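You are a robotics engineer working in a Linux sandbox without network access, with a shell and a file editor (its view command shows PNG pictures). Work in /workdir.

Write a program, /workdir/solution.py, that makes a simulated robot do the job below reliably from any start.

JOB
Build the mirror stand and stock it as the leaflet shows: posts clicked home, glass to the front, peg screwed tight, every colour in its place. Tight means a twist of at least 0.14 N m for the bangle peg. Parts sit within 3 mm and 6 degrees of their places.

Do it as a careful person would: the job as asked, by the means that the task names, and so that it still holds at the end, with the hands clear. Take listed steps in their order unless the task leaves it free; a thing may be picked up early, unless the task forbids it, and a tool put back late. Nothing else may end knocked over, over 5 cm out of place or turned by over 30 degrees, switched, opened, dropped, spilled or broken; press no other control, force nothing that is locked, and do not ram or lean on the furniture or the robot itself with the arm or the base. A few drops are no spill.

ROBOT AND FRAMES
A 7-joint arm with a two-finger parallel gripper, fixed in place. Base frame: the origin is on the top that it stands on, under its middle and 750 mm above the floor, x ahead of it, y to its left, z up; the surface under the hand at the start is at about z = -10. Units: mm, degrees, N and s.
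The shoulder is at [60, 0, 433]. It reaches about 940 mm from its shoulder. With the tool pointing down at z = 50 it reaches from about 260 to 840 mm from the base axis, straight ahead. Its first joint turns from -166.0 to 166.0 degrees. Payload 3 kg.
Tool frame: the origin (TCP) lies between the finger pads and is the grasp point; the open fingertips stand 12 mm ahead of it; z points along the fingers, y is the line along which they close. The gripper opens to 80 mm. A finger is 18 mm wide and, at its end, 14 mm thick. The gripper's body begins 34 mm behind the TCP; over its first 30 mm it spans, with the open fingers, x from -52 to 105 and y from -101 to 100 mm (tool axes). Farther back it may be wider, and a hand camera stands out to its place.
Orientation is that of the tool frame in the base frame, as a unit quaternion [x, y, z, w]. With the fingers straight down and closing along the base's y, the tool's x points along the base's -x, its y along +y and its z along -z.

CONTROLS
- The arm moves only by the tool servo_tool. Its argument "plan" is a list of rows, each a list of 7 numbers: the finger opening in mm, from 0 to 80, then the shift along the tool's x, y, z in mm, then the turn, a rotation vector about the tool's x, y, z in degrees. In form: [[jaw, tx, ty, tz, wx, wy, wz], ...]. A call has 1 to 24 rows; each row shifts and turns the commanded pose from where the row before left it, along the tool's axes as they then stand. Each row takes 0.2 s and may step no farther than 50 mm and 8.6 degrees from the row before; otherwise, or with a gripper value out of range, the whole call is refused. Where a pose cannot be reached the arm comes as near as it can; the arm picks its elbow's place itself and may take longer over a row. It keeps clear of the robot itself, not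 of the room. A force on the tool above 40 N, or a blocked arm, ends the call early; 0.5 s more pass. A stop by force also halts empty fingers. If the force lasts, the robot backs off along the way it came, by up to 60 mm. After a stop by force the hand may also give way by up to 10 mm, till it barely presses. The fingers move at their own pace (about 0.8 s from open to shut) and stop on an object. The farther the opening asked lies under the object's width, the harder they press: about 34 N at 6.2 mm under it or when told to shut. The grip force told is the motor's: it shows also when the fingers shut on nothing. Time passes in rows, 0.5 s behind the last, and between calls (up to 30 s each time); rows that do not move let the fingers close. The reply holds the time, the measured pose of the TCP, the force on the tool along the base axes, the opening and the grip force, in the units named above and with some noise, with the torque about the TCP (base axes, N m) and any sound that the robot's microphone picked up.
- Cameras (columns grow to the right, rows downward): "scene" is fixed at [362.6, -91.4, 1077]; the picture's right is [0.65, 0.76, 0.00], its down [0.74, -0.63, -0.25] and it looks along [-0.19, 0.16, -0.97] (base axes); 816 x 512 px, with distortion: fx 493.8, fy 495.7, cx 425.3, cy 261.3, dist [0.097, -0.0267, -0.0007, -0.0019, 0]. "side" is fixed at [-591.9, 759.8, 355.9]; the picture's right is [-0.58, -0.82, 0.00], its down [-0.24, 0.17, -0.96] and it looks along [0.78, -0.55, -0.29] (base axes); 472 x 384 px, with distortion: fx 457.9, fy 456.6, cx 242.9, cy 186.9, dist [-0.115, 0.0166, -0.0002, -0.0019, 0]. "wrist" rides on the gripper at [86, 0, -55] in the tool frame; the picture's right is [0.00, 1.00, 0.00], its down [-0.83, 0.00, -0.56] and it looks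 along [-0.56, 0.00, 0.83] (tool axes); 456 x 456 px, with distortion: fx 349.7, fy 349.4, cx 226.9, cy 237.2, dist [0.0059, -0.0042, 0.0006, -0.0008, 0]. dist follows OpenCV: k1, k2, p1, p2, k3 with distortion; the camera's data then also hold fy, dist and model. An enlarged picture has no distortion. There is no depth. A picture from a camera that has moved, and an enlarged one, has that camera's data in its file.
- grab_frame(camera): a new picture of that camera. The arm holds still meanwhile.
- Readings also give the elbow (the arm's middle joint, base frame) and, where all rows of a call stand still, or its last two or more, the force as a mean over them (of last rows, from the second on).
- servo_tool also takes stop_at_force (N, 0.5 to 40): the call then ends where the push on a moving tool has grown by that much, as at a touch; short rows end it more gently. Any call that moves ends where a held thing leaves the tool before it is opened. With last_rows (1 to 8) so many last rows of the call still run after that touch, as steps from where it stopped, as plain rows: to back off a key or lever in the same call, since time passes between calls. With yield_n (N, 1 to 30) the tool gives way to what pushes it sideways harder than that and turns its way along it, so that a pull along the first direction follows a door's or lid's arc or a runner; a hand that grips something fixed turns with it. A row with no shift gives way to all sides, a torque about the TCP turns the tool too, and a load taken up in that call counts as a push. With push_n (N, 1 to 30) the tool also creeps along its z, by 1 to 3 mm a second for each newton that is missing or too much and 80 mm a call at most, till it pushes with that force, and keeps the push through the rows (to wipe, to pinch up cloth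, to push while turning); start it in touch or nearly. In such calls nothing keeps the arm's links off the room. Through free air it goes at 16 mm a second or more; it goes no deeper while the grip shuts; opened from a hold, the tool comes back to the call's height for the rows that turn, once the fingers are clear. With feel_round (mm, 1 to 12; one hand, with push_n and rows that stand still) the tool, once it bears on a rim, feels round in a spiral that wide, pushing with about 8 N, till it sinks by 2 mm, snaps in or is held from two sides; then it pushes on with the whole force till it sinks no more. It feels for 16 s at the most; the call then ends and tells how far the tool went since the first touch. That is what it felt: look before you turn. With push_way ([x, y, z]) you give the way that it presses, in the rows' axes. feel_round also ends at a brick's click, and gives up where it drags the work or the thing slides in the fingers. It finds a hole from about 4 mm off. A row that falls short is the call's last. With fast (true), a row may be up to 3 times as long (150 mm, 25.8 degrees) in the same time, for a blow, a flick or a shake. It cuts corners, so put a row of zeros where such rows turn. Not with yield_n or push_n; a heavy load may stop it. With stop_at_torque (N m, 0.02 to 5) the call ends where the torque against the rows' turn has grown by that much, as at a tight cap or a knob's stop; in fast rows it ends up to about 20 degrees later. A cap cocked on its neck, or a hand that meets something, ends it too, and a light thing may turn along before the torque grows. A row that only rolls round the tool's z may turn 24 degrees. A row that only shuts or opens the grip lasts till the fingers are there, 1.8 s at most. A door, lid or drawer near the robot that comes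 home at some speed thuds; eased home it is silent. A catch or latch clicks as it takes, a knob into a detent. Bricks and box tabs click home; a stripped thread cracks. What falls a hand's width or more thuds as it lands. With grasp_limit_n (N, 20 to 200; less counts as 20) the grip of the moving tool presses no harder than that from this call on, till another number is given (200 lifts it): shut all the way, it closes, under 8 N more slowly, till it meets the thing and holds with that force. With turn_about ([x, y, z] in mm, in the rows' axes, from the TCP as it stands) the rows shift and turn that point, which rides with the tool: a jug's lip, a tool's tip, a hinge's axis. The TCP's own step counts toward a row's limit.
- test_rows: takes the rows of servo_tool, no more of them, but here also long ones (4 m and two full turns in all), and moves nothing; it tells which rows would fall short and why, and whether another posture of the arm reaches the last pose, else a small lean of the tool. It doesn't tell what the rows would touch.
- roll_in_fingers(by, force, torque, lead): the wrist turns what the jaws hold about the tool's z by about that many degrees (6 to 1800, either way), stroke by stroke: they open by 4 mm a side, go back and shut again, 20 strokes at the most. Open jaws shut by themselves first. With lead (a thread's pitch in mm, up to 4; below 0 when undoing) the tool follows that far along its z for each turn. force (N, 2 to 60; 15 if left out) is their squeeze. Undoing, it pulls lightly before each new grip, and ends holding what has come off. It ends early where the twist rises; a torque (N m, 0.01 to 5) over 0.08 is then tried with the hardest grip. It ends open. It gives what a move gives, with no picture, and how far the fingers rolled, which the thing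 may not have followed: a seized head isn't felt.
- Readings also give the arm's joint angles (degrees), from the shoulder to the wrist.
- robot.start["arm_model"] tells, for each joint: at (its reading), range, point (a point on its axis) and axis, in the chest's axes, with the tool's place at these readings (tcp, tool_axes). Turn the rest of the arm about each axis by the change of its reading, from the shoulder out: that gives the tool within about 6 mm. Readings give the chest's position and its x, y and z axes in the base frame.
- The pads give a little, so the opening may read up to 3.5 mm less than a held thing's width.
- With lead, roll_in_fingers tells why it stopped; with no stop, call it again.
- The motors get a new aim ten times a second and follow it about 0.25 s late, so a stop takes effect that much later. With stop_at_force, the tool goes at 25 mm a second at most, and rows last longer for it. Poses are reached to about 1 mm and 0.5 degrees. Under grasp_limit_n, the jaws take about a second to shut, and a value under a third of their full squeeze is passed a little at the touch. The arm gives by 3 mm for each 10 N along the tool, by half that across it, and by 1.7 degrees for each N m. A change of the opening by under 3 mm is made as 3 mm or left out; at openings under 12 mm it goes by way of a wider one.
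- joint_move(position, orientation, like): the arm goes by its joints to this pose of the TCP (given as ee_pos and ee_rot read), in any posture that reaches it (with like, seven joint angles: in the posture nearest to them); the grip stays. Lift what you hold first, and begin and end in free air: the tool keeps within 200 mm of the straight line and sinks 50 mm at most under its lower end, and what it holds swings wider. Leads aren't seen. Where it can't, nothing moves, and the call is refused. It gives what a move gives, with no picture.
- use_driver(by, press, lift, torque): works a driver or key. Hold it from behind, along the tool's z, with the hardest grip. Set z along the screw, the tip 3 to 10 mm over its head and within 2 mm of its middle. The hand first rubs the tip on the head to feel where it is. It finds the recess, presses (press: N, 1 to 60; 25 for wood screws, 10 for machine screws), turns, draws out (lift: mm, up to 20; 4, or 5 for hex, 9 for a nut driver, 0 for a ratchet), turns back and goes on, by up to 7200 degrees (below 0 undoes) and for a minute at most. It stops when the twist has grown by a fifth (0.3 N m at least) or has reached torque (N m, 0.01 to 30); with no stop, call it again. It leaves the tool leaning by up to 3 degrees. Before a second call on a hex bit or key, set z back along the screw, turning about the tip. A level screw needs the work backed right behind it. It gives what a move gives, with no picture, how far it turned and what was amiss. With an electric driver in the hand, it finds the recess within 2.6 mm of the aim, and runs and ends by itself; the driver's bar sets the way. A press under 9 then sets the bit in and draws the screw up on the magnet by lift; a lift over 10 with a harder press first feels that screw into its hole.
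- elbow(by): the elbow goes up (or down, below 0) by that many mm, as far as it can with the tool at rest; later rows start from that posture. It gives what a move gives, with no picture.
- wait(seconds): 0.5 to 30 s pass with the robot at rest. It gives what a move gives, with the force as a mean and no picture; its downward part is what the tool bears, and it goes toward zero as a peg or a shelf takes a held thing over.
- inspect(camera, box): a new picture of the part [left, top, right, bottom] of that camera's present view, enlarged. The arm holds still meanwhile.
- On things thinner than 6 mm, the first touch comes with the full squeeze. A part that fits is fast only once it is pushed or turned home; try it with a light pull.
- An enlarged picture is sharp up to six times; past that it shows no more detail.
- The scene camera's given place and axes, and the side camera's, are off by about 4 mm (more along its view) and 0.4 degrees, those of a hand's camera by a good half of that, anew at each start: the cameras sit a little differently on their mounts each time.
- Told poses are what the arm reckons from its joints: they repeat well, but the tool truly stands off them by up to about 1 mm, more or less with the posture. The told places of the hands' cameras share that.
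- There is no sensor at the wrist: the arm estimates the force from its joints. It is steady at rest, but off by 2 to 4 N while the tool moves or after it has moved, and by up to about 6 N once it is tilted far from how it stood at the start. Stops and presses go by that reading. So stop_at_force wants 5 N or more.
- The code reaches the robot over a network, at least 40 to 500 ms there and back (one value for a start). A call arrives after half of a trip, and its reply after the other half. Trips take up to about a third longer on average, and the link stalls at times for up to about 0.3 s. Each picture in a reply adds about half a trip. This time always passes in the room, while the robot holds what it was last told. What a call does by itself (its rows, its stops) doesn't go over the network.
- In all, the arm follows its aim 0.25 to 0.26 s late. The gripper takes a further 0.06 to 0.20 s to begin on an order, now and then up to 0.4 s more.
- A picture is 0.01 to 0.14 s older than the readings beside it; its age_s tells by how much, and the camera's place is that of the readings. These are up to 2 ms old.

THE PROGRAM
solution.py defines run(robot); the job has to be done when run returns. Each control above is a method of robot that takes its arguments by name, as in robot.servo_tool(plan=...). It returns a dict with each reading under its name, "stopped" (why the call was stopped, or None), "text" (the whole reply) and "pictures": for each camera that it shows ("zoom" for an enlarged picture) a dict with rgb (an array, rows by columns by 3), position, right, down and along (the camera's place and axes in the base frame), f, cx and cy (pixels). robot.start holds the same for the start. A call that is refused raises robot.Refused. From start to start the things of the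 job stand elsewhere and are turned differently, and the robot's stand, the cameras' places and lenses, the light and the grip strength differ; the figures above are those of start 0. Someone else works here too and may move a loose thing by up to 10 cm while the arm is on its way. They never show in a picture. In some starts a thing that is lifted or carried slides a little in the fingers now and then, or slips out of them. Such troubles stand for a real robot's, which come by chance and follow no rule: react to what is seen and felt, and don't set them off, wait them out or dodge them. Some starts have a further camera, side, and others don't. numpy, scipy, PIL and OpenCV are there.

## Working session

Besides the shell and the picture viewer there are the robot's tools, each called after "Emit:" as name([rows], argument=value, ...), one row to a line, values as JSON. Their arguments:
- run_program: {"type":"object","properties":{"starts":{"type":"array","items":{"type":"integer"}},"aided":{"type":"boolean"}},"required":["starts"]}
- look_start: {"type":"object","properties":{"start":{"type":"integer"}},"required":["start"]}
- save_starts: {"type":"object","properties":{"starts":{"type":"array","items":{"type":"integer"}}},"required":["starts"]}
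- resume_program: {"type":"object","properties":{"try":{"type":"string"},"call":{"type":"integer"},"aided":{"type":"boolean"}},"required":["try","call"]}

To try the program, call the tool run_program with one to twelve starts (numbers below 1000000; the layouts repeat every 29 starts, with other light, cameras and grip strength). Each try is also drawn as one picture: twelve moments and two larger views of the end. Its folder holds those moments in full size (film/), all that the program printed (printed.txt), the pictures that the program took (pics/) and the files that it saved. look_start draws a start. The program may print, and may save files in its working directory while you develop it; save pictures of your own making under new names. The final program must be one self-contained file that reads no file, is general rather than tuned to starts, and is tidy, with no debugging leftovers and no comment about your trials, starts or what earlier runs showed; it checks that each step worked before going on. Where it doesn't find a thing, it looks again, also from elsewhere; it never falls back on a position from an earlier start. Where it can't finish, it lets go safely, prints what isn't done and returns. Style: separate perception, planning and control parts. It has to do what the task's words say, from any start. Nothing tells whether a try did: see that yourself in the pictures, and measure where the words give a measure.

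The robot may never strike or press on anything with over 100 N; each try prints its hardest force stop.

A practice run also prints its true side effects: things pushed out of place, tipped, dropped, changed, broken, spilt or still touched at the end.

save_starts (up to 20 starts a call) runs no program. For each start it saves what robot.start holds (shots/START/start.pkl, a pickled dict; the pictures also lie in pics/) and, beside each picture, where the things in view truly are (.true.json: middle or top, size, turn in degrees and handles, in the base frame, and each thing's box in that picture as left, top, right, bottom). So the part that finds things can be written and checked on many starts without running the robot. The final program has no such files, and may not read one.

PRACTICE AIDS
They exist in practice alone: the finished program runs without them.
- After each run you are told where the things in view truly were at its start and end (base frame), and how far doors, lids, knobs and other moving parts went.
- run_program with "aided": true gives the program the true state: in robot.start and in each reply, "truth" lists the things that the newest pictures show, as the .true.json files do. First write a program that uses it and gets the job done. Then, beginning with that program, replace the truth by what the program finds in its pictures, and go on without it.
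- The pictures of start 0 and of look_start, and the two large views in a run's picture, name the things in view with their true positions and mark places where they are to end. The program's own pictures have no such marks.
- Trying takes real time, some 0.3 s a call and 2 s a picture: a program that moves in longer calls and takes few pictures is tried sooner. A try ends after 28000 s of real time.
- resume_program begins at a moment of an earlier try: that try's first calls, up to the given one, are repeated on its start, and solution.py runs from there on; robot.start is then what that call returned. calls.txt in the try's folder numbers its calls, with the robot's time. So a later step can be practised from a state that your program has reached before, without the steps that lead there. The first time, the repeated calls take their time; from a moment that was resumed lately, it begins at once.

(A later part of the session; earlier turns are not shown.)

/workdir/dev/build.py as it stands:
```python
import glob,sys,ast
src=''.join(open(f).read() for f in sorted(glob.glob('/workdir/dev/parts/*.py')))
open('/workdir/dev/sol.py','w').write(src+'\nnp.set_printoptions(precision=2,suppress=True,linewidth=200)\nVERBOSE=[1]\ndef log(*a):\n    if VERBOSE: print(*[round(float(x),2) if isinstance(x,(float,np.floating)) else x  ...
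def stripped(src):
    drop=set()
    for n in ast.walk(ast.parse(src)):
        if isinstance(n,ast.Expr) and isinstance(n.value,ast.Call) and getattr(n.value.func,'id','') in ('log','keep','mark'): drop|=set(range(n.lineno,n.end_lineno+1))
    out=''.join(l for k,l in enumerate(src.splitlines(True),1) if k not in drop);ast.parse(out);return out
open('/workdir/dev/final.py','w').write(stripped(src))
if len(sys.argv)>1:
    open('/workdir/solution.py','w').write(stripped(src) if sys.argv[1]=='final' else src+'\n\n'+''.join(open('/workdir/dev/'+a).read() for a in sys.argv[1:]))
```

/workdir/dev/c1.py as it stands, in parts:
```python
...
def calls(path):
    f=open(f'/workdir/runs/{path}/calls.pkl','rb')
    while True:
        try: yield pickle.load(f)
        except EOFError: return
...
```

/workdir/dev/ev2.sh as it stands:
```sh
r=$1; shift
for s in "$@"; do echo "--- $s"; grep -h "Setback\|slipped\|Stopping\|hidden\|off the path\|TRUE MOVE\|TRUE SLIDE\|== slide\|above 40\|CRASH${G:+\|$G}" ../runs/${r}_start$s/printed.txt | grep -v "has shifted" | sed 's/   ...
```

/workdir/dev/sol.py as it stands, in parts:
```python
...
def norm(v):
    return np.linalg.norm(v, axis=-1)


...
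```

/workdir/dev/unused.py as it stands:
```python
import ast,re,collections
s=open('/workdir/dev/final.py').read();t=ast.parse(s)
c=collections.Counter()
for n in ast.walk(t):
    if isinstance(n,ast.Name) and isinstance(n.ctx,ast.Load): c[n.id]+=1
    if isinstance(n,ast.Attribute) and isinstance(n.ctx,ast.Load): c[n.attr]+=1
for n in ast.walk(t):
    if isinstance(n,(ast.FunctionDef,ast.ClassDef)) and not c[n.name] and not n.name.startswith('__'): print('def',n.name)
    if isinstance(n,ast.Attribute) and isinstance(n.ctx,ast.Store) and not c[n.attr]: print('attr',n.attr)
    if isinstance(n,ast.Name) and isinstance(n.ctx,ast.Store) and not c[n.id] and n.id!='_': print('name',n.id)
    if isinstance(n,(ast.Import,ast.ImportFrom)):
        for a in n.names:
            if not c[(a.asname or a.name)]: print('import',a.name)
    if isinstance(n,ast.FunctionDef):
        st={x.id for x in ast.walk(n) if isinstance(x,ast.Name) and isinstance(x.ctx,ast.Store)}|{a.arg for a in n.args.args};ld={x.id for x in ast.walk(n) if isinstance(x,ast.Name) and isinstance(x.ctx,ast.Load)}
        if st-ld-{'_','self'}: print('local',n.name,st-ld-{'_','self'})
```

Emit:
run_program(starts=[237,233,232,238,236,242,243,244], aided=true)

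```text
start 237: the program ran to its end; ended at 1427 s after 878 calls; force stops 3, the hardest at 55 N; side effects: none; picture: runs/060_start237/film.png
truly, at the start (base frame, mm): mirror middle [281.0, 408.0, 65.0], turned -81.0 degrees; top rail middle [98.0, 378.0, 17.0], turned -81.0 degrees; bangle middle [342.0, -357.0, 11.0], turned -94.0 degrees; lipstick rack middle [173.0, -248.0, 17.0], turned -94.0 degrees; brush holder middle [200.0, -363.0, 26.0], turned -80.0 degrees; red lipstick middle [290.0, -333.0, 39.0], turned 70.0 degrees; pink lipstick middle [236.0, -297.0, 39.0], turned -29.0 degrees; orange lipstick middle [275.0, -366.0, 39.0], turned 176.0 degrees; purple lipstick middle [236.0, -238.0, 39.0], turned -94.0 degrees; teal nail polish middle [298.0, -213.0, 36.0], turned -94.0 degrees; yellow nail polish middle [293.0, -273.0, 36.0], turned -94.0 degrees; black powder brush middle [384.0, -227.0, 17.0], turned 179.0 degrees; white blusher brush middle [359.0, -273.0, 65.0], turned -94.0 degrees; grooved post middle [173.0, 451.0, 77.0], turned -81.0 degrees; grooved post middle [182.0, 392.0, 77.0], turned -81.0 degrees; bangle peg middle [204.0, 328.0, 23.0], turned 37.0 degrees
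truly, at the end (base frame, mm): mirror middle [346.0, 55.0, 81.0], turned -88.0 degrees; top rail middle [346.0, 54.0, 150.0], turned -88.0 degrees; bangle middle [272.0, -74.0, 27.0], turned -138.0 degrees; lipstick rack middle [255.0, 83.0, 21.0], turned 92.0 degrees; brush holder middle [264.0, 186.0, 30.0], turned 92.0 degrees; red lipstick middle [253.0, 132.0, 47.0], turned 2.0 degrees; pink lipstick middle [254.0, 99.0, 47.0], turned -88.0 degrees; orange lipstick middle [255.0, 66.0, 47.0], turned -88.0 degrees; purple lipstick middle [257.0, 34.0, 47.0], turned 3.0 degrees; teal nail polish middle [246.0, -11.0, 40.0], turned -48.0 degrees; yellow nail polish middle [294.0, -9.0, 40.0], turned -122.0 degrees; black powder brush middle [284.0, 186.0, 73.0], turned -39.0 degrees; white blusher brush middle [244.0, 186.0, 73.0], turned 33.0 degrees; grooved post middle [343.0, 142.0, 82.0], turned -88.0 degrees; grooved post middle [350.0, -34.0, 82.0], turned 92.0 degrees; bangle peg middle [272.0, -74.0, 45.0], turned 166.0 degrees
                                                                                                                                                                                                                                                                                                                                                                                                                                                                                                                                                                                                                                                                                                                                                                                                                                                                                                                                                                                                                                                                                                                                                                                                                                                                                                                                                                                            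                                                                                                                                                                                                                                                                                                                                                                                                                                                                                                                                                                                                                                                                                                                                                                                                                                                                                                                                                                                                                                                                                                                                                                                       
open: [] 1282 s

start 233: the program ran to its end; ended at 1047 s after 671 calls; force stops 0; side effects: none; picture: runs/060_start233/film.png
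truly, at the start (base frame, mm): mirror middle [41.0, 478.0, 62.0], turned -59.0 degrees; top rail middle [-117.0, 382.0, 14.0], turned -59.0 degrees; bangle middle [573.0, -45.0, 8.0], turned -115.0 degrees; lipstick rack middle [362.0, -98.0, 14.0], turned -48.0 degrees; brush holder middle [347.0, -201.0, 17.0], turned -54.0 degrees; red lipstick middle [446.0, -74.0, 36.0], turned 57.0 degrees; pink lipstick middle [368.0, -12.0, 36.0], turned -48.0 degrees; orange lipstick middle [462.0, -141.0, 36.0], turned 15.0 degrees; purple lipstick middle [435.0, 36.0, 36.0], turned 133.0 degrees; teal nail polish middle [419.0, -9.0, 33.0], turned -51.0 degrees; yellow nail polish middle [462.0, -27.0, 33.0], turned -48.0 degrees; black powder brush middle [515.0, -122.0, 13.0], turned -120.0 degrees; white blusher brush middle [507.0, 20.0, 62.0], turned -48.0 degrees; grooved post middle [-76.0, 478.0, 75.0], turned -59.0 degrees; grooved post middle [-45.0, 426.0, 75.0], turned -59.0 degrees; bangle peg middle [-8.0, 367.0, 26.0], turned 121.0 degrees
truly, at the end (base frame, mm): mirror middle [291.0, 266.0, 78.0], turned -47.0 degrees; top rail middle [292.0, 266.0, 148.0], turned 133.0 degrees; bangle middle [318.0, 120.0, 24.0], turned -103.0 degrees; lipstick rack middle [203.0, 229.0, 18.0], turned -47.0 degrees; brush holder middle [144.0, 313.0, 27.0], turned 133.0 degrees; red lipstick middle [170.0, 265.0, 44.0], turned 43.0 degrees; pink lipstick middle [192.0, 241.0, 44.0], turned -47.0 degrees; orange lipstick middle [215.0, 216.0, 44.0], turned 43.0 degrees; purple lipstick middle [237.0, 193.0, 44.0], turned 43.0 degrees; teal nail polish middle [258.0, 151.0, 37.0], turned -129.0 degrees; yellow nail polish middle [293.0, 183.0, 37.0], turned -76.0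 degrees; black powder brush middle [159.0, 326.0, 70.0], turned 109.0 degrees; white blusher brush middle [129.0, 299.0, 70.0], turned 133.0 degrees; grooved post middle [232.0, 331.0, 79.0], turned -48.0 degrees; grooved post middle [351.0, 201.0, 79.0], turned -48.0 degrees; bangle peg middle [318.0, 120.0, 43.0], turned -178.0 degrees
                                                                                                                                                                                                                                                                                                                                                                                                                                                                                                                                                                                                                                                                                                                                                                                                                                                                                                                                                                                                                                                                                                                                                                                                                                                                                                                                                                                                                                                                                                                                                                                                                                                                                                                                                                                                                                                                                                                                                                                                                                                                                                                                           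                                                                                                                                                                                                                                                                                                                                                                                                                                         
open: [] 920 s

start 232: the program ran to its end; ended at 1190 s after 669 calls; force stops 0; side effects: none; picture: runs/060_start232/film.png
truly, at the start (base frame, mm): mirror middle [65.0, 486.0, 59.0], turned -62.0 degrees; top rail middle [-98.0, 400.0, 11.0], turned -62.0 degrees; bangle middle [523.0, -54.0, 5.0], turned -51.0 degrees; lipstick rack middle [325.0, -93.0, 11.0], turned -51.0 degrees; brush holder middle [227.0, -199.0, 14.0], turned 37.0 degrees; red lipstick middle [441.0, -16.0, 33.0], turned -85.0 degrees; pink lipstick middle [436.0, 123.0, 27.0], turned 117.0 degrees; orange lipstick middle [354.0, 3.0, 33.0], turned 160.0 degrees; purple lipstick middle [384.0, -64.0, 33.0], turned -104.0 degrees; teal nail polish middle [392.0, 19.0, 30.0], turned -51.0 degrees; yellow nail polish middle [431.0, -129.0, 30.0], turned 7.0 degrees; black powder brush middle [442.0, 60.0, 59.0], turned -51.0 degrees; white blusher brush middle [477.0, 18.0, 59.0], turned -51.0 degrees; grooved post middle [-52.0, 492.0, 71.0], turned -62.0 degrees; grooved post middle [-23.0, 440.0, 71.0], turned -62.0 degrees; bangle peg middle [9.0, 378.0, 23.0], turned 118.0 degrees
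truly, at the end (base frame, mm): mirror middle [295.0, 254.0, 75.0], turned -51.0 degrees; top rail middle [295.0, 254.0, 144.0], turned 129.0 degrees; bangle middle [312.0, 108.0, 21.0], turned 138.0 degrees; lipstick rack middle [206.0, 223.0, 15.0], turned -51.0 degrees; brush holder middle [151.0, 311.0, 24.0], turned 129.0 degrees; red lipstick middle [175.0, 261.0, 41.0], turned 39.0 degrees; pink lipstick middle [196.0, 235.0, 41.0], turned -51.0 degrees; orange lipstick middle [216.0, 209.0, 41.0], turned -141.0 degrees; purple lipstick middle [237.0, 184.0, 41.0], turned -141.0 degrees; teal nail polish middle [254.0, 141.0, 34.0], turned -12.0 degrees; yellow nail polish middle [292.0, 171.0, 34.0], turned -58.0 degrees; black powder brush middle [167.0, 323.0, 67.0], turned -66.0 degrees; white blusher brush middle [136.0, 298.0, 67.0], turned -111.0 degrees; grooved post middle [240.0, 323.0, 75.0], turned -51.0 degrees; grooved post middle [351.0, 186.0, 75.0], turned -51.0 degrees; bangle peg middle [312.0, 107.0, 39.0], turned 132.0 degrees
                                                                                                                                                                                                                                                                                                                                                                                                                                                                                                                                                                                                                                                                                                                                                                                                                                                                                                                                                                                                                                                                                                                                                                                                                                                                                                                                                                             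                                                                                                                                                                                                                                                                                                                                                                                                                                                                                                                                                                                                                                                                                                                                                                                                                                                                                                                                                                                                                                                                                                                                                                                                      
open: [] 1021 s

start 238: the program ran to its end; ended at 1381 s after 814 calls; force stops 0; side effects: none; picture: runs/060_start238/film.png
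truly, at the start (base frame, mm): mirror middle [364.0, 380.0, 68.0], turned -91.0 degrees; top rail middle [95.0, 250.0, 6.0], turned -13.0 degrees; bangle middle [384.0, -314.0, 14.0], turned -92.0 degrees; lipstick rack middle [211.0, -211.0, 20.0], turned -92.0 degrees; brush holder middle [229.0, -322.0, 28.0], turned -92.0 degrees; red lipstick middle [272.0, -244.0, 42.0], turned -92.0 degrees; pink lipstick middle [276.0, -154.0, 42.0], turned -92.0 degrees; orange lipstick middle [298.0, -321.0, 42.0], turned -145.0 degrees; purple lipstick middle [274.0, -199.0, 42.0], turned -92.0 degrees; teal nail polish middle [335.0, -172.0, 39.0], turned -92.0 degrees; yellow nail polish middle [313.0, -224.0, 39.0], turned 83.0 degrees; black powder brush middle [539.0, -293.0, 12.0], turned -47.0 degrees; white blusher brush middle [398.0, -229.0, 67.0], turned -92.0 degrees; grooved post middle [265.0, 441.0, 80.0], turned -91.0 degrees; grooved post middle [264.0, 381.0, 80.0], turned -91.0 degrees; bangle peg middle [263.0, 311.0, 32.0], turned 89.0 degrees
truly, at the end (base frame, mm): mirror middle [398.0, 75.0, 84.0], turned -88.0 degrees; top rail middle [397.0, 75.0, 153.0], turned -88.0 degrees; bangle middle [323.0, -52.0, 30.0], turned 104.0 degrees; lipstick rack middle [307.0, 105.0, 24.0], turned -88.0 degrees; brush holder middle [317.0, 208.0, 32.0], turned 92.0 degrees; red lipstick middle [305.0, 154.0, 50.0], turned 2.0 degrees; pink lipstick middle [306.0, 122.0, 50.0], turned 2.0 degrees; orange lipstick middle [307.0, 89.0, 50.0], turned -178.0 degrees; purple lipstick middle [308.0, 55.0, 50.0], turned -88.0 degrees; teal nail polish middle [297.0, 11.0, 43.0], turned -16.0 degrees; yellow nail polish middle [344.0, 12.0, 43.0], turned 52.0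 degrees; black powder brush middle [337.0, 209.0, 75.0], turned 175.0 degrees; white blusher brush middle [297.0, 207.0, 75.0], turned -118.0 degrees; grooved post middle [400.0, -12.0, 84.0], turned -88.0 degrees; grooved post middle [395.0, 164.0, 84.0], turned -88.0 degrees; bangle peg middle [322.0, -52.0, 48.0], turned 89.0 degrees
                                                                                                                                                                                                                                                                                                                                                                                                                                                                                                                                                                                                                                                                                                                                                                                                                                                                                                                                                                                                                                                                                                                                                                                                                                                                                                                                                                                                                                                                                                                                                                                                                                                                                                                                                                                                                                                                                                                                                                                                                                                                                                                                            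                                                                                                                                                                                                                                                                                                                                                                                                                                       
open: [] 1268 s

start 236: the program ran to its end; ended at 1401 s after 814 calls; force stops 0; side effects: none; picture: runs/060_start236/film.png
truly, at the start (base frame, mm): mirror middle [342.0, 309.0, 65.0], turned -87.0 degrees; top rail middle [157.0, 300.0, 17.0], turned -87.0 degrees; bangle middle [402.0, -405.0, 11.0], turned -84.0 degrees; lipstick rack middle [105.0, -292.0, 11.0], turned -71.0 degrees; brush holder middle [241.0, -422.0, 26.0], turned -150.0 degrees; red lipstick middle [300.0, -422.0, 39.0], turned 48.0 degrees; pink lipstick middle [272.0, -262.0, 39.0], turned -84.0 degrees; orange lipstick middle [335.0, -392.0, 39.0], turned -84.0 degrees; purple lipstick middle [267.0, -313.0, 39.0], turned -19.0 degrees; teal nail polish middle [333.0, -271.0, 36.0], turned -84.0 degrees; yellow nail polish middle [339.0, -331.0, 36.0], turned -84.0 degrees; black powder brush middle [446.0, -221.0, 8.0], turned -164.0 degrees; white blusher brush middle [403.0, -319.0, 65.0], turned -84.0 degrees; grooved post middle [239.0, 364.0, 77.0], turned -87.0 degrees; grooved post middle [242.0, 304.0, 77.0], turned -87.0 degrees; bangle peg middle [245.0, 234.0, 29.0], turned 93.0 degrees
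truly, at the end (base frame, mm): mirror middle [383.0, -31.0, 81.0], turned -92.0 degrees; top rail middle [383.0, -31.0, 150.0], turned 88.0 degrees; bangle middle [300.0, -155.0, 27.0], turned -131.0 degrees; lipstick rack middle [294.0, 4.0, 21.0], turned 88.0 degrees; brush holder middle [311.0, 106.0, 30.0], turned 88.0 degrees; red lipstick middle [296.0, 53.0, 47.0], turned -2.0 degrees; pink lipstick middle [295.0, 20.0, 47.0], turned 178.0 degrees; orange lipstick middle [294.0, -13.0, 47.0], turned -92.0 degrees; purple lipstick middle [293.0, -46.0, 47.0], turned -92.0 degrees; teal nail polish middle [279.0, -89.0, 40.0], turned -146.0 degrees; yellow nail polish middle [326.0, -91.0, 40.0], turned -142.0 degrees; black powder brush middle [330.0, 105.0, 73.0], turned -6.0 degrees; white blusher brush middle [290.0, 107.0, 73.0], turned 29.0 degrees; grooved post middle [387.0, 57.0, 81.0], turned -92.0 degrees; grooved post middle [381.0, -119.0, 81.0], turned -92.0 degrees; bangle peg middle [300.0, -153.0, 45.0], turned -68.0 degrees
                                                                                                                                                                                                                                                                                                                                                                                                                                                                                                                                                                                                                                                                                                                                                                                                                                                                                                                                                                                                                                                                                                                                                                                                                                                                                                                                                                                    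                                                                                                                                                                                                                                                                                                                                                                                                                                                                                                                                                                                                                                                                                                                                                                                                                                                                                                                                                                                                                                                                                                                                                                                               
open: [] 1368 s

start 242: the program ran to its end; ended at 1169 s after 697 calls; force stops 0; side effects: none; picture: runs/060_start242/film.png
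truly, at the start (base frame, mm): mirror middle [23.0, 469.0, 61.0], turned -42.0 degrees; top rail middle [-100.0, 331.0, 13.0], turned -42.0 degrees; bangle middle [570.0, -28.0, 7.0], turned -44.0 degrees; lipstick rack middle [262.0, -117.0, 7.0], turned 131.0 degrees; brush holder middle [357.0, -216.0, 16.0], turned 72.0 degrees; red lipstick middle [538.0, -90.0, 35.0], turned -57.0 degrees; pink lipstick middle [472.0, -126.0, 35.0], turned 23.0 degrees; orange lipstick middle [510.0, -61.0, 35.0], turned -44.0 degrees; purple lipstick middle [483.0, -36.0, 35.0], turned -75.0 degrees; teal nail polish middle [491.0, 96.0, 32.0], turned -174.0 degrees; yellow nail polish middle [434.0, 19.0, 32.0], turned 49.0 degrees; black powder brush middle [613.0, 97.0, 5.0], turned -111.0 degrees; white blusher brush middle [515.0, 38.0, 61.0], turned -44.0 degrees; grooved post middle [-88.0, 434.0, 73.0], turned -42.0 degrees; grooved post middle [-44.0, 394.0, 73.0], turned -42.0 degrees; bangle peg middle [9.0, 348.0, 25.0], turned 138.0 degrees
truly, at the end (base frame, mm): mirror middle [309.0, 248.0, 77.0], turned -44.0 degrees; top rail middle [309.0, 247.0, 146.0], turned 136.0 degrees; bangle middle [343.0, 103.0, 23.0], turned -153.0 degrees; lipstick rack middle [223.0, 205.0, 17.0], turned 136.0 degrees; brush holder middle [159.0, 286.0, 26.0], turned -44.0 degrees; red lipstick middle [187.0, 239.0, 43.0], turned 46.0 degrees; pink lipstick middle [211.0, 216.0, 43.0], turned 46.0 degrees; orange lipstick middle [235.0, 193.0, 43.0], turned -134.0 degrees; purple lipstick middle [258.0, 170.0, 43.0], turned -134.0 degrees; teal nail polish middle [281.0, 131.0, 36.0], turned -175.0 degrees; yellow nail polish middle [315.0, 164.0, 36.0], turned 33.0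 degrees; black powder brush middle [173.0, 300.0, 69.0], turned 50.0 degrees; white blusher brush middle [145.0, 271.0, 69.0], turned 120.0 degrees; grooved post middle [246.0, 309.0, 77.0], turned -44.0 degrees; grooved post middle [372.0, 186.0, 77.0], turned -45.0 degrees; bangle peg middle [342.0, 103.0, 41.0], turned 143.0 degrees
                                                                                                                                                                                                                                                                                                                                                                                                                                                                                                                                                                                                                                                                                                                                                                                                                                                                                                                                                                                                                                                                                                                                                                                                                                                                                                                                                                                                                                                                                                                                                                                                                                                                                                                                                                                                                                                                                                                                                                                                                                                                                                                                             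                                                                                                                                                                                                                                                                                                                                                                                                                                      
open: [] 1015 s

start 243: the program ran to its end; ended at 1068 s after 678 calls; force stops 1, the hardest at 40 N; side effects: none; picture: runs/060_start243/film.png
truly, at the start (base frame, mm): mirror middle [-14.0, 588.0, 63.0], turned -28.0 degrees; top rail middle [-102.0, 425.0, 15.0], turned -28.0 degrees; bangle middle [503.0, 44.0, 9.0], turned -47.0 degrees; lipstick rack middle [309.0, -8.0, 15.0], turned -47.0 degrees; brush holder middle [400.0, -73.0, 23.0], turned -47.0 degrees; red lipstick middle [385.0, -5.0, 37.0], turned 157.0 degrees; pink lipstick middle [313.0, 78.0, 37.0], turned -47.0 degrees; orange lipstick middle [442.0, 14.0, 37.0], turned -47.0 degrees; purple lipstick middle [344.0, 45.0, 37.0], turned -47.0 degrees; teal nail polish middle [385.0, 146.0, 34.0], turned 125.0 degrees; yellow nail polish middle [421.0, 54.0, 34.0], turned 176.0 degrees; black powder brush middle [530.0, 237.0, 6.0], turned 48.0 degrees; white blusher brush middle [452.0, 113.0, 62.0], turned -47.0 degrees; grooved post middle [-115.0, 529.0, 75.0], turned -28.0 degrees; grooved post middle [-62.0, 500.0, 75.0], turned -28.0 degrees; bangle peg middle [0.0, 467.0, 27.0], turned 152.0 degrees
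truly, at the end (base frame, mm): mirror middle [260.0, 339.0, 79.0], turned -47.0 degrees; top rail middle [261.0, 339.0, 148.0], turned 132.0 degrees; bangle middle [286.0, 195.0, 25.0], turned 160.0 degrees; lipstick rack middle [173.0, 302.0, 19.0], turned 132.0 degrees; brush holder middle [112.0, 386.0, 27.0], turned 133.0 degrees; red lipstick middle [140.0, 339.0, 45.0], turned 42.0 degrees; pink lipstick middle [162.0, 314.0, 45.0], turned -138.0 degrees; orange lipstick middle [184.0, 289.0, 45.0], turned 42.0 degrees; purple lipstick middle [206.0, 265.0, 45.0], turned -48.0 degrees; teal nail polish middle [227.0, 224.0, 38.0], turned -176.0 degrees; yellow nail polish middle [262.0, 256.0, 38.0], turned 129.0 degrees; black powder brush middle [127.0, 400.0, 70.0], turned 76.0 degrees; white blusher brush middle [98.0, 373.0, 70.0], turned 88.0 degrees; grooved post middle [320.0, 274.0, 79.0], turned -48.0 degrees; grooved post middle [201.0, 404.0, 79.0], turned -48.0 degrees; bangle peg middle [286.0, 193.0, 43.0], turned 179.0 degrees
                                                                                                                                                                                                                                                                                                                                                                                                                                                                                                                                                                                                                                                                                                                                                                                                                                                                                                                                                                                                                                                                                                                                                                                                                                                                                                                                                                                  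                                                                                                                                                                                                                                                                                                                                                                                                                                                                                                                                                                                                                                                                                                                                                                                                                                                                                                                                                                                                                                                                                                                                                                                                  
open: [] 957 s

start 244: the program ran to its end; ended at 1441 s after 730 calls; force stops 0; side effects: none; picture: runs/060_start244/film.png
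truly, at the start (base frame, mm): mirror middle [550.0, 66.0, 61.0], turned -125.0 degrees; top rail middle [398.0, 172.0, 13.0], turned -125.0 degrees; bangle middle [89.0, -472.0, 7.0], turned 56.0 degrees; lipstick rack middle [-1.0, -297.0, 13.0], turned -130.0 degrees; brush holder middle [-55.0, -396.0, 21.0], turned -130.0 degrees; red lipstick middle [27.0, -360.0, 35.0], turned -130.0 degrees; pink lipstick middle [85.0, -291.0, 35.0], turned -130.0 degrees; orange lipstick middle [114.0, -544.0, 29.0], turned 43.0 degrees; purple lipstick middle [56.0, -326.0, 35.0], turned -130.0 degrees; teal nail polish middle [-3.0, -456.0, 32.0], turned -138.0 degrees; yellow nail polish middle [58.0, -391.0, 32.0], turned 53.0 degrees; black powder brush middle [213.0, -451.0, 4.0], turned -23.0 degrees; white blusher brush middle [136.0, -425.0, 60.0], turned -130.0 degrees; grooved post middle [502.0, 173.0, 73.0], turned -125.0 degrees; grooved post middle [468.0, 123.0, 73.0], turned -125.0 degrees; bangle peg middle [405.0, 61.0, 19.0], turned -57.0 degrees
truly, at the end (base frame, mm): mirror middle [341.0, -210.0, 77.0], turned -130.0 degrees; top rail middle [341.0, -211.0, 146.0], turned -130.0 degrees; bangle middle [199.0, -256.0, 23.0], turned 1.0 degrees; lipstick rack middle [292.0, -128.0, 17.0], turned -130.0 degrees; brush holder middle [369.0, -58.0, 25.0], turned 50.0 degrees; red lipstick middle [323.0, -90.0, 43.0], turned -40.0 degrees; pink lipstick middle [302.0, -115.0, 43.0], turned -39.0 degrees; orange lipstick middle [281.0, -141.0, 43.0], turned 50.0 degrees; purple lipstick middle [259.0, -167.0, 43.0], turned -130.0 degrees; teal nail polish middle [222.0, -192.0, 36.0], turned 166.0 degrees; yellow nail polish middle [259.0, -223.0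, 36.0], turned 28.0 degrees; black powder brush middle [384.0, -70.0, 68.0], turned -81.0 degrees; white blusher brush middle [353.0, -45.0, 68.0], turned -101.0 degrees; grooved post middle [397.0, -143.0, 77.0], turned -130.0 degrees; grooved post middle [284.0, -278.0, 77.0], turned -130.0 degrees; bangle peg middle [199.0, -255.0, 41.0], turned 27.0 degrees
                                                                                                                                                                                                                                                                                                                                                                                                                                                                                                                                                                                                                                                                                                                                                                                                                                                                                                                                                                                                                                                                                                                                                                                                                                                                                                                                                                                                                                                                                                                                                                                                                                                                                                                                                                                                                                                                                                                                                                                                                                                                                                                   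                                                                                                                                                                                                                                                                                                                                                                                                                                                                
open: [] 1156 s
```

```bash
cd /workdir/dev && N=14 bash ev2.sh 060 237 233 232 238 236 242 243 244; grep -n "above 40" ../runs/060_start237/printed.txt ../runs/060_start243/printed.txt | cut -c1-250
```

```text
--- 237
--- 233
--- 232
--- 238
[199] == slide [269.29 380.85 6.09] [21. 0. 0.]
[210] TRUE MOVE bangle peg [263, 311, 32] [284, 311, 32] 0 tcp [287, 440.9, 25.8]
[223] == slide [ 95.09 249.9 -1.82] [ 43.87 -10.02 0. ]
[234] TRUE MOVE top rail [95, 250, 6] [118, 245, 6] 0 tcp [2.8, 258.4, 16.3]
[235] TRUE MOVE top rail [118, 245, 6] [132, 242, 6] 0 tcp [16.9, 255.5, 16.1]
[431] off the path [ 26.1 9.7 13.5 161.2 27.4 -8.7 -160.1]
--- 236
The first post has slipped out of the hand.
Setback: the hand is empty
[401] off the path [-41. 10.9 3.3 166.4 4.3 -9.1 -76.5]
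[579] TRUE SLIDE yellow nail polish [ 1.69 -0.59 2.82]
[613] off the path [ -37.6 19.4 3.7 163.1 12.3 -8.8 -116.4]
[616] off the path [ -30.7 16.6 4.8 165.6 21.3 -9.6 -104.1]
[619] off the path [ -24.7 12.4 2.6 165.9 26.4 -9.1 -100. ]
[620] off the path [-21.5 13.4 3. 167.6 30.4 -9.2 -95.1]
[702] == slide [ 315.83 -348.95 3.42] [-30. 0. 0.]
--- 242
[560] TRUE MOVE bangle [570, -28, 7] [484, -22, 7] 0 tcp [570.9, -27.3, 41.1]
Setback: the fingers did not get hold of the bangle
--- 243
[274] TRUE SLIDE bangle peg [ 2.25 -1.25 0.37]
[415] TRUE SLIDE red lipstick [-1.61 2.2 -0.22]
[444] TRUE SLIDE pink lipstick [-2.41 1.09 -0.09]
[590] TRUE SLIDE bangle [1.95 1.79 0.7 ]
--- 244
```

```bash
cd /workdir/dev && cat parts/60_control.py; cat lg.sh c1.py; ls ../runs/060_start237; head -3 ../runs/060_start237/calls.txt | cut -c1-300; grep -n -i "force\b.*stop\|stopp" ../runs/060_start237/calls.txt | grep -v "grown\|touch" | cut -c1-250 | head
```

```text
# ======================================================================= control


class Setback(Exception):
    """A step did not work out; the job may try it again."""


class Moved(Setback):
    """A thing is not where the plan has it."""


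class DeadEnd(Exception):
    """The job cannot go on."""


class Arm:
    """The robot's controls in terms of poses, with its latest readings."""

    def __init__(self, robot):
        self.robot, self.reading = robot, robot.start
        self.lenses = robot.start["pictures"]
        self.jaw = 80.0
        self.calibration, self.cast = Calibration(), None
        self.sounds = ""
        self.aim = self.told  # the commanded pose, from which the rows go on

    def call(self, control, **arguments):
        try:
            reply = getattr(self.robot, control)(**arguments)
        except self.robot.Refused as refusal:
            raise Setback(f"{control} was refused: {refusal}") from refusal
        if "ee_pos" in reply:
            self.reading = reply
        self.sounds += str(reply.get("heard", ""))
        return reply

    @property
    def told(self):
        T = pose(*self.reading["ee_pos"])
        T[:3, :3] = Rotation.from_quat(self.reading["ee_rot"]).as_matrix()
        return T

    @property
    def tool(self):
        return self.calibration.correction(self.joints) @ self.told

    @property
    def joints(self):
        return np.array(self.reading["joint angles"], float)

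    @property
    def width(self):
        return self.reading["grip_width"]

    @property
    def force(self):
        return np.array(self.reading.get("mean force", self.reading["force"]), float)

    def rows(self, poses):
        steps = [inv(a) @ b for a, b in zip(poses, poses[1:])]
        return [[float(v) for v in (self.jaw, *S[:3, 3], *rotvec(S))] for S in steps]

    def reaches(self, poses):
        """Whether the tool can be led through the poses from the present posture."""
        some = np.array(poses)[np.linspace(0, len(poses) - 1, min(len(poses), 24)).astype(int)]
        some = inv(self.calibration.correction(self.joints)) @ some
        try:
            reply = self.call("test_rows", plan=self.rows([self.aim, *some]))
        except Setback:
            return False
        return "row" not in str(reply.get("would fall short", ""))

    def move(self, *poses, step=40.0, **options):
        """Moves the tool in straight lines; tells whether something stopped it or it fell far short."""
        points = [self.aim]
        for goal in inv(self.calibration.correction(self.joints)) @ np.array(poses):
            n = 1 + int(max(np.divide(apart(points[-1], goal), (step, 8.0))))
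            points += [blend(points[-1], goal, k / n) for k in range(1, n + 1)]
        for k in range(0, len(points) - 1, 24):
            part = points[k:k + 25]
            stopped = self.call("servo_tool", plan=self.rows(part), **options)["stopped"]
            self.aim = part[-1]
            if stopped:
                passed = [blend(a, b, t) for a, b in zip(part, part[1:]) for t in np.linspace(0, 1, 200 // len(part))]
                self.aim = min(passed, key=lambda T: np.hypot(*apart(T, self.told)))
            astray = max(np.divide(apart(self.aim, self.told), (5.0, 1.5)))
            if "measured" in str(stopped) or astray > 1:
                log('offset', self.told[:3, 3] - self.aim[:3, 3], rotvec(inv(self.aim) @ self.told))
                self.aim = self.told
            self.aim = shifted(self.aim, (self.told - self.aim)[:3, 3] / 2)  # half of a miss is taken to be lasting
            if stopped or astray > 3:
                return True
        return False

    def nudge(self, by, **options):
        return self.move(shifted(self.calibration.correction(self.joints) @ self.aim, by), **options)

    def set_jaw(self, opening, **options):
        self.jaw = float(opening)
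        self.call("servo_tool", plan=[[self.jaw, 0, 0, 0, 0, 0, 0]] * 3, **options)

    def take_posture(self, q):
        """Goes to a posture by the joints; tells whether the robot agreed to."""
        T = arm_frames(q)[0, 7]
        try:
            reply = self.call("joint_move", position=T[:3, 3].tolist(),
                              orientation=Rotation.from_matrix(T[:3, :3]).as_quat().tolist(), like=q.tolist())
        except Setback:
            return False
        self.aim = self.told
        if reply["stopped"]:
            raise Setback("the arm was stopped on its way")
        return True

    def swing(self, path):
        """Goes along a straight joint path, in halves where the robot refuses; tells whether it got there."""
        if abs(self.joints - path[0])[3:].max() > 20:  # the arm has picked another posture for itself
            return False
        if self.take_posture(path[-1]):
            return True
        if len(path) < 3:
            return self.follow(path)
        return self.swing(path[:len(path) // 2 + 1]) and self.swing(path[len(path) // 2:])

    def follow(self, path):
        """Leads the tool along a joint path, slowly if it holds something; tells whether it got there."""
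        tools = arm_frames(path + self.calibration.bias)[:, 7]
        marks, step = [0], 44 if self.jaw else 20
        for k in range(1, len(path) - 1):
            if max(np.divide(apart(tools[marks[-1]], tools[k + 1]), (step, 8))) > 1:
                marks.append(k)
        short = self.move(*tools[marks[1:] + [-1]], step=step + 4.0)
        if self.reading["stopped"]:
            raise Setback("the arm was stopped on its way")
        return not short

    def look(self, points, margin=8.0):
        """An enlarged wrist picture of some points and a margin round them."""
        lens = self.lenses["wrist"]
        size = lens["rgb"].shape[0]
        p = apply(inv(self.tool @ self.calibration.camera), points)
        depth = np.maximum(p[:, 2:], 20)
        uv, pad = (lens["cx"], lens["cy"]) + lens["f"] * p[:, :2] / depth, lens["f"] * margin / depth
        low, high = np.clip((uv - pad).min(0), 0, size), np.clip((uv + pad).max(0), 0, size)
        side = int(np.clip((high - low).max(), size / 5, size))
        left, top = (int(v) for v in np.clip((low + high - side) / 2, 0, size - side))
        reply = self.call("inspect", camera="wrist", box=[left, top, left + side, top + side])
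        view = View(reply["pictures"]["zoom"], self.joints, self.cast)
        self.calibration.place(view)
        view.blinds = finger_boxes(self.width).grown(0.5).at(view.tool) + STAND + TRUNK
        return view

    def overview(self, camera):
        """A camera's whole view."""
        height, width = self.lenses[camera]["rgb"].shape[:2]
        return View(self.call("inspect", camera=camera, box=[0, 0, width, height])["pictures"]["zoom"])
sed 's/  */ /g' /workdir/runs/${1}_start$2/printed.txt | awk -F'[][]' -v a=$3 -v b=$4 '{if($1=="" && $2!="")n=$2+0} n>=a && n<=b && NF>0' | grep -v "^ *$" | grep -v "${X:-MARK}" | sed 's/(the readings.*//; s/; the commanded pose.*//' | cut -c1-${W:-190}
import sys,pickle,numpy as np
np.set_printoptions(precision=1,suppress=True,linewidth=200)
def calls(path):
    f=open(f'/workdir/runs/{path}/calls.pkl','rb')
    while True:
        try: yield pickle.load(f)
        except EOFError: return
if __name__=='__main__':
    a,b=int(sys.argv[3]),int(sys.argv[4])
    for n,c,k,r in calls(f'{sys.argv[1]}_start{sys.argv[2]}'):
        if a<=n<=b and 'ee_pos' in r: print(n,c[:7],len(k.get('plan',[])),{x:y for x,y in k.items() if x not in('plan','position','orientation','like','box','camera')} or '',r.get('clock'),r['ee_pos'],r['force'],r['grip_width'],np.array(r['joint angles']) if len(sys.argv)>5 else '',str(r['stopped'] or '')[:70],r.get('heard',''))
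board.npy
calls.pkl
calls.txt
film
film.png
kept.pkl
pics
printed.txt
solution.py
1 1.2 s servo_tool
2 4.3 s joint_move
3 4.4 s inspect
```

```bash
cd /workdir/dev && cat dev.py
```

```text
# ---- dev only
import pickle,time,os,sys,json
np.set_printoptions(precision=2,suppress=True,linewidth=200)
CFG=json.load(open('/workdir/dev/cfg.json'))
KEPT=[];STATE={'n':0,'truth':[]};T0=time.time()
def log(*a): print(f"[{STATE['n']}]",*[round(float(x),2) if isinstance(x,(float,np.floating)) else x for x in a])
def plain(o):
    if isinstance(o,View): return dict(_v=1,told=o.told,tool=o.tool,joints=o.joints,T=o.T,f=o.f,centre=o.centre,png=cv2.imencode('.png',o.rgb.astype(np.uint8))[1],blinds=plain(o.blinds))
    if isinstance(o,Boxes): return dict(_b=1,T=o.T,half=o.half)
    if isinstance(o,Shape): return dict(_s=1,rows=o.edges.rows,boxes=plain(o.boxes))
    if isinstance(o,World): return dict(_w=1,f={k:v for k,v in o.__dict__.items() if k!='parts'},p={n:{k:v for k,v in p.__dict__.items() if k!='kind'} for n,p in o.parts.items()})
    if isinstance(o,(list,tuple)): return [plain(x) for x in o]
    return copy.deepcopy(o)
def keep(tag,**k):
    with open('kept.pkl','ab') as f: pickle.dump(dict(tag=tag,n=STATE['n'],truth=STATE['truth'],**{a:plain(b) for a,b in k.items()}),f)
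def mark(job):
    if STATE.get('last')==STATE['n'] and not STATE.get('end'): raise KeyboardInterrupt
    STATE['last']=STATE['n']
    log('MARK',round(time.time()-T0),'s');keep('mark',world=job.world,mount=job.arm.calibration.__dict__,jaw=job.arm.jaw)
_call=Arm.call
def call(self,control,**k):
    STATE['n']+=1
    try: r=_call(self,control,**k)
    except Setback as e: STATE['n']-=1;log('refused',np.array(k.get('like',[])),self.joints,str(e)[24:120]);raise
    with open('calls.pkl','ab') as f: pickle.dump((STATE['n'],control,k,{a:b for a,b in r.items() if a not in ('pictures','text')}),f)
    if r.get('truth') and 'job' in STATE:
        STATE['truth']=r['truth'];f=STATE['job'].fitter;held=f.part.name.replace('first','grooved').replace('second','grooved') if f.part else None
        if 'ee_pos' in r:
          near=sorted([t for t in r['truth'] if t['name']==held],key=lambda t:norm(np.array(t['centre'])-r['ee_pos']))
          if near and norm(np.array(near[0]['centre'])-r['ee_pos'])<110:
            c=apply(inv(self.told),near[0]['centre']);o=STATE.get('inhand')
            if o is None or o[0]!=held: STATE['inhand']=(held,c)
            elif norm(c-o[1])>2.6 and self.jaw==0: log('TRUE SLIDE',held,c-o[1]);STATE['inhand']=(held,c)
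          if not held: STATE['inhand']=None
          for t in r['truth']:
            if 'post' in t['name']: continue
            o=STATE.setdefault('where',{}).get(t['name']);STATE['where'][t['name']]=None if t['name']==held else t['centre']
            if o is not None and t['name']!=held and norm(np.array(o)-t['centre'])>4: log('TRUE MOVE',t['name'],o,t['centre'],t['tilt'],'tcp',r['ee_pos'])
          if held: STATE.setdefault('where',{})[held]=None
    extra={a:b for a,b in r.items() if not a.startswith('stopped in row') and a not in ('taken','stops so far','every row is in reach') and 'joints allow' not in a and 'times; it' not in a and a not in ('stopped','text','clock','ee_pos','ee_rot','force','mean force','torque','grip_width','grip_force','joint angles','elbow','truth','pictures','chest position','chest axes')}
    if extra or (r['stopped'] and 'as much as' not in r['stopped']): log('  <',control,extra,r['stopped'] if r['stopped'] and 'as much as' not in r['stopped'] else '')
    return r
Arm.call=call
if CFG.get('aided'):
    SEEN={}
    _look=Arm.look
    def look(self,*a):
        v=_look(self,*a);SEEN.update({(t['name'],str(t['centre']) if 'post' in t['name'] else ''):t for t in STATE['truth']});return v
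    Arm.look=look
    _survey=Scout.survey
    def survey(self): _survey(self);keep('truth',all=list(SEEN.values()));return True
    Scout.survey=survey
if 'run' in globals(): _run=run
else: _run=lambda robot: Job(robot).do()
_rec=Job.recover
def rec(self,s):
    _rec(self,s);STATE['sb']=STATE.get('sb',0)+(not isinstance(s,Moved))
    if STATE['sb']>=CFG.get('setbacks',4): raise KeyboardInterrupt
Job.recover=rec
_init=Job.__init__
def init(self,robot):
    _init(self,robot);STATE['job']=self
    if CFG.get('resume'):
        path,n=CFG['resume'];STATE['n']=n
        f=open(f'/workdir/runs/{path}/kept.pkl','rb')
        while True:
            d=pickle.load(f)
            if d['tag']=='mark' and d['n']==n: break
        self.world.__dict__.update(d['world']['f'])
        for k,v in d['world']['p'].items(): self.world.parts[k].__dict__.update(v)
        for p in self.world.parts.values():
            if p.placed: p.T=self.world.seat(p).T
        self.arm.calibration.__dict__,self.arm.jaw=d['mount'],d['jaw']
        import glob
        self.arm.lenses={c:json.load(open(f'/workdir/runs/{CFG.get("first",path)}/pics/000_{c}.json'))|{'rgb':cv2.imread(f'/workdir/runs/{CFG.get("first",path)}/pics/000_{c}.png')} for c in ('wrist','scene')}
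        Scout.survey=lambda self:True;self.world.room=self.world.room.copy()
Job.__init__=init
def run(robot):
    try: _run(robot)
    except (Setback,DeadEnd,KeyboardInterrupt) as e: print('ENDED',e)
    except Exception: import traceback;print('CRASH',traceback.format_exc())
    STATE['end']=1
    job=STATE['job'];mark(job)
    if job.world.board is not None: np.save('board.npy',job.world.board)
    print(' '*2600);print('open:',[n for n,p in job.world.parts.items() if not p.placed][:3],round(time.time()-T0),'s')
if CFG.get('script'): exec(open('/workdir/dev/'+CFG['script']).read())
```

```bash
cd /workdir/dev && cat > fs.py <<'EOF'
import sys,re
from c1 import *
for a in sys.argv[1:]:
    r,s=a.split('.');last=None
    for n,c,k,rep in calls(f'{int(r):03d}_start{s}'):
        x=rep.get('stops so far')
        st=str(rep.get('stopped') or '')
        f=np.linalg.norm(rep.get('force',[0]))
        if (x and x!=last) or f>30 or (st and 'as much' not in st): print(a,n,c,{x:y for x,y in k.items() if x not in('plan','position','orientation','like','box','camera')},rep.get('ee_pos'),rep.get('force'),x,st[:140])
        last=x or last
EOF
python3 fs.py 60.237 60.243
```

```text
60.237 383 servo_tool {'stop_at_torque': 0.33, 'grasp_limit_n': 26.0} [271.8, -73.6, 53.4] [-1.1, 1.0, -0.7] None stopped in row 4: the torque grew by the amount asked; the commanded pose is now the measured one
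60.237 388 servo_tool {'stop_at_torque': 0.33, 'grasp_limit_n': 26.0} [271.5, -74.6, 53.4] [1.2, 0.9, 1.4] None stopped in row 3: the torque grew by the amount asked; the commanded pose is now the measured one
60.237 753 servo_tool {'stop_at_force': 12.0} [294.3, -9.6, 79.6] [-0.5, 0.9, 0.1] 1, the hardest at 53 N stopped in row 5: the force on the tool passed its limit at 53 N (the readings are from after the stop); the commanded pose is now the measu
60.237 754 servo_tool {'stop_at_force': 12.0} [294.2, -9.7, 79.9] [-1.0, 2.3, -0.6] 2, the hardest at 55 N stopped in row 3: the force on the tool passed its limit at 55 N (the readings are from after the stop); the commanded pose is now the measu
60.237 765 servo_tool {'stop_at_force': 8.0} [291.8, -11.0, 67.5] [-1.1, 1.9, -0.6] 3, the hardest at 55 N stopped in row 6: the force on the tool passed its limit at 40 N (the readings are from after the stop); the commanded pose is now the measu
60.243 205 servo_tool {'stop_at_force': 12} [261.0, 338.5, 152.7] [0.3, -1.4, 0.6] 1, the hardest at 40 N stopped in row 3: the force on the tool passed its limit at 40 N (the readings are from after the stop); the commanded pose is now the measu
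60.243 315 servo_tool {'stop_at_torque': 0.33, 'grasp_limit_n': 26.0} [286.1, 193.3, 50.4] [-1.8, -1.5, 2.3] 1, the hardest at 40 N stopped in row 7: the torque grew by the amount asked; the commanded pose is now the measured one
```

```bash
cd /workdir/dev && bash lg.sh 060 237 735 775; python3 c1.py 060 237 748 768 1; bash lg.sh 060 243 198 212
```

```text
[735] held 0.82 [ 0.65 -0.09 -0.24] [ 0.04 -0.12 -0.01]
[735] wander True
[735] wander True
[746] by joints [ -3.25 18.14 1.07 163.72 148.76 21.38 -183.68] [ -3.9 18.3 1.4 163.7 148.3 21.6 -183.5]
[748] board 0.76 [ 0.3 0.58 -0. ] -0.05
[749] held 0.88 [ 0.8 -0.07 -0.35] [ 0.09 0.26 -0.03]
[752] above [ 0.34 0.7 14.12] [ 0.35 0.05 -0.24] [-1.6 1.9 1.6]
[753] < servo_tool {} stopped in row 5: the force on the tool passed its limit at 53 N 
[753] offset [0.07 0.45 0.01] [-0.33 -0.2 0.33]
[753] sink True [ 0.32 0.3 12.01] [-0.5 0.9 0.1]
[754] < servo_tool {} stopped in row 3: the force on the tool passed its limit at 55 N 
[754] offset [-0.1 -0.1 0.3] [0. 0. 0.]
[754] sink True [ 0.22 0.2 12.31] [-1. 2.3 -0.6]
[757] above [ 1.17 0.93 14.21] [-0.17 -0.15 0.29] [-0.9 0.5 -0.4]
[758] sink True [ 0.52 0.5 11.81] [-1.7 0.5 -0.7]
[759] sink True [ 0.32 0.4 11.61] [-3.4 0.9 14.4]
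[762] above [-1.32 -0.83 14.31] [-0.12 -0.25 0.17] [-0.6 1.3 1.1]
[763] sink False [-1.78 -1.2 4.2 ] [-1.1 0.4 0. ]
[764] sink False [-1.78 -1.39 3. ] [-1.7 2.5 1.2]
[765] < servo_tool {} stopped in row 6: the force on the tool passed its limit at 40 N 
[765] offset [-0.47 0.06 0.01] [ 0.16 -0.15 -0.24]
[765] pressed [-2.19 -1.09 -0.11] [-1.1 1.9 -0.6] 
[768] board 0.76 [-0.03 0.2 -0. ] -0.02
[769] check yellow nail polish 0.82 0.52 [-0.63 -0.75 -0.22] [ 0.08 -0.01 0.08]
[769] placed yellow nail polish True 1.04 0.08
[769] == white blusher brush 0.92 0.99 lean 45.0 [ 1.5 1.5 82.12] h 0.0 [ -50.22 40.93 5.91 117.06 0. 67.01 -174.67] [ 45. 27.46 7.35 147.01 -26.46 51.63 -179.32]
[773] check white blusher brush 0.79 0.8 [ 1.15 -0.69 -0.57] [-0.03 0.09 0.02]
750 servo_t 1 {'stop_at_force': 15.0} 1222.6 [293.8, -10.6, 86.4] [-0.3, 2.9, 1.2] 13.7 [  -3.7   20.7    0.6  163.   149.2   23.6 -184.4]  
751 servo_t 1  1223.5 [294.1, -9.9, 84.6] [-0.7, 0.6, 1.0] 13.7 [  -3.5   21.2    0.5  162.8  149.1   23.8 -184.7]  
752 servo_t 1  1224.3 [294.4, -9.7, 81.7] [-1.6, 1.9, 1.6] 13.7 [  -3.3   21.9    0.3  162.4  149.4   24.2 -185. ]  
753 servo_t 8 {'stop_at_force': 12.0} 1226.0 [294.3, -9.6, 79.6] [-0.5, 0.9, 0.1] 13.9 [  -3.1   22.4    0.   162.3  149.6   24.6 -185.3] stopped in row 5: the force on the tool passed its limit at 53 N (the  
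754 servo_t 7 {'stop_at_force': 12.0} 1227.1 [294.2, -9.7, 79.9] [-1.0, 2.3, -0.6] 13.9 [  -3.1   22.4    0.   162.3  149.6   24.7 -185.4] stopped in row 3: the force on the tool passed its limit at 55 N (the  
755 servo_t 1 {'stop_at_force': 15.0} 1228.1 [294.0, -9.8, 85.5] [-1.1, 2.1, 1.2] 13.9 [  -2.5   21.    -0.1  162.9  149.7   23.8 -185.9]  
756 servo_t 1  1228.9 [294.3, -9.6, 84.0] [-1.1, 0.6, 1.0] 13.9 [  -2.4   21.3   -0.3  162.7  150.2   24.  -186. ]  
757 servo_t 1  1229.8 [295.0, -8.8, 81.8] [-0.9, 0.5, -0.4] 13.9 [  -2.1   21.9   -0.4  162.4  150.6   24.3 -186.3]  
758 servo_t 8 {'stop_at_force': 12.0} 1231.7 [294.5, -9.4, 79.4] [-1.7, 0.5, -0.7] 13.9 [  -2.    22.5   -0.8  162.3  150.9   24.8 -186.2] stopped in row 6: the force on the tool changed by as much as was aske 
759 servo_t 7 {'stop_at_force': 12.0} 1233.2 [294.3, -9.5, 79.2] [-3.4, 0.9, 14.4] 13.9 [  -1.8   22.6   -0.9  162.3  150.8   24.8 -186.2] stopped in row 4: the force on the tool changed by as much as was aske 
760 servo_t 1 {'stop_at_force': 15.0} 1234.2 [294.0, -9.6, 85.9] [-0.7, 1.9, -0.4] 13.9 [  -2.    20.8   -0.5  163.   149.3   23.9 -185.2]  
761 servo_t 1  1235.1 [294.0, -9.4, 84.7] [-0.3, 2.6, -0.3] 13.9 [  -1.9   21.1   -0.7  162.9  149.9   24.1 -185.3]  
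762 servo_t 1  1235.9 [292.4, -10.6, 81.9] [-0.6, 1.3, 1.1] 13.9 [  -1.9   21.8   -1.1  162.8  150.    24.7 -185.8]  
763 servo_t 8 {'stop_at_force': 12.0} 1238.2 [292.2, -11.1, 71.8] [-1.1, 0.4, 0.0] 13.9 [  -1.4   24.4   -1.9  161.9  150.8   26.3 -187. ]  
764 servo_t 1 {'stop_at_force': 12.0} 1239.0 [292.2, -11.3, 70.6] [-1.7, 2.5, 1.2] 13.7 [  -1.3   24.7   -1.9  161.8  150.9   26.5 -187.1]  
765 servo_t 13 {'stop_at_force': 8.0} 1240.8 [291.8, -11.0, 67.5] [-1.1, 1.9, -0.6] 13.7 [  -1.1   25.4   -2.2  161.5  151.1   27.  -187.4] stopped in row 6: the force on the tool passed its limit at 40 N (the  
766 servo_t 3 {'grasp_limit_n': 200} 1242.5 [291.8, -11.0, 67.5] [-1.2, 1.9, -0.2] 19.8 [  -1.1   25.4   -2.2  161.5  151.1   27.  -187.4]  
767 servo_t 6  1244.3 [274.5, -22.6, 123.8] [-0.6, 0.7, -0.6] 19.8 [  -3.2    9.5   -0.7  169.7  142.1   20.  -178.5]  
[198] board 0.7 [0.19 0.52 0. ] 0.13
[199] check mirror 0.9 0.36 [ 0.12 -0.09 5.13] [ 0.31 0.49 -0.25]
[199] placed mirror False 5.19 0.63
[204] sink False [-0.14 -0.29 1.05] [ 0.1 -2.1 1.6]
[205] < servo_tool {} stopped in row 3: the force on the tool passed its limit at 40 N 
[205] offset [-0.04 -0.18 0.01] [-0.28 0.14 0.37]
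[205] pressed home 0.75
[206] == top rail 0.37 0.06 lean 0.0 [-25. 0. 9.] h 0.0 [ 89.62 47.07 14.36 127.17 -53.43 12.56 -179.35] [ 56.03 13.3 0. 156.85 0. 9.85 -77.24]
[212] check top rail 0.72 0.84 [-0.06 0.16 -0.18] [ 0.17 0.33 -0.19]
```

```bash
cd /workdir/dev && python3 build.py final; python3 unused.py; awk 'length>120' final.py; cmp final.py ../solution.py && wc -l ../solution.py; grep -n "log(\|keep(\|mark(\|open(\|pickle\|truth" ../solution.py | grep -v "np.log" | head; cp final.py final_061.py; head -40 ../solution.py
```

```text
def run
3031 ../solution.py
280:# Each colour is a stretch in the plane of log(red / green) and log(green / blue), as against
"""Builds the mirror stand and stocks it in the order of its leaflet.

The parts of this file: geometry helpers, the kit's shapes, perception (edge and
colour fits of those shapes), planning (kinematics, clearances, grasps), control
(moves and fits) and the job.  Lengths are in mm, angles in degrees, and poses
are 4 x 4 matrices in the robot's base frame.
"""
import contextlib
import copy
import functools
import itertools

import cv2
import numpy as np
from scipy import ndimage, optimize, sparse
from scipy.sparse.csgraph import dijkstra
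from scipy.spatial.transform import Rotation

# ============================================================== geometry helpers

UP = np.array([0.0, 0.0, 1.0])


def first(items):
    return items[0]


def pose(x=0.0, y=0.0, z=0.0, yaw=0.0):
    c, s = np.cos(np.radians(yaw)), np.sin(np.radians(yaw))
    return np.array([[c, -s, 0, x], [s, c, 0, y], [0, 0, 1, z], [0, 0, 0, 1.0]])


def turn(x=0.0, y=0.0, z=0.0):
    """The pose that turns by a rotation vector."""
    T = np.eye(4)
    T[:3, :3] = cv2.Rodrigues(np.radians([x, y, z]))[0]
    return T


def twist(v):
```

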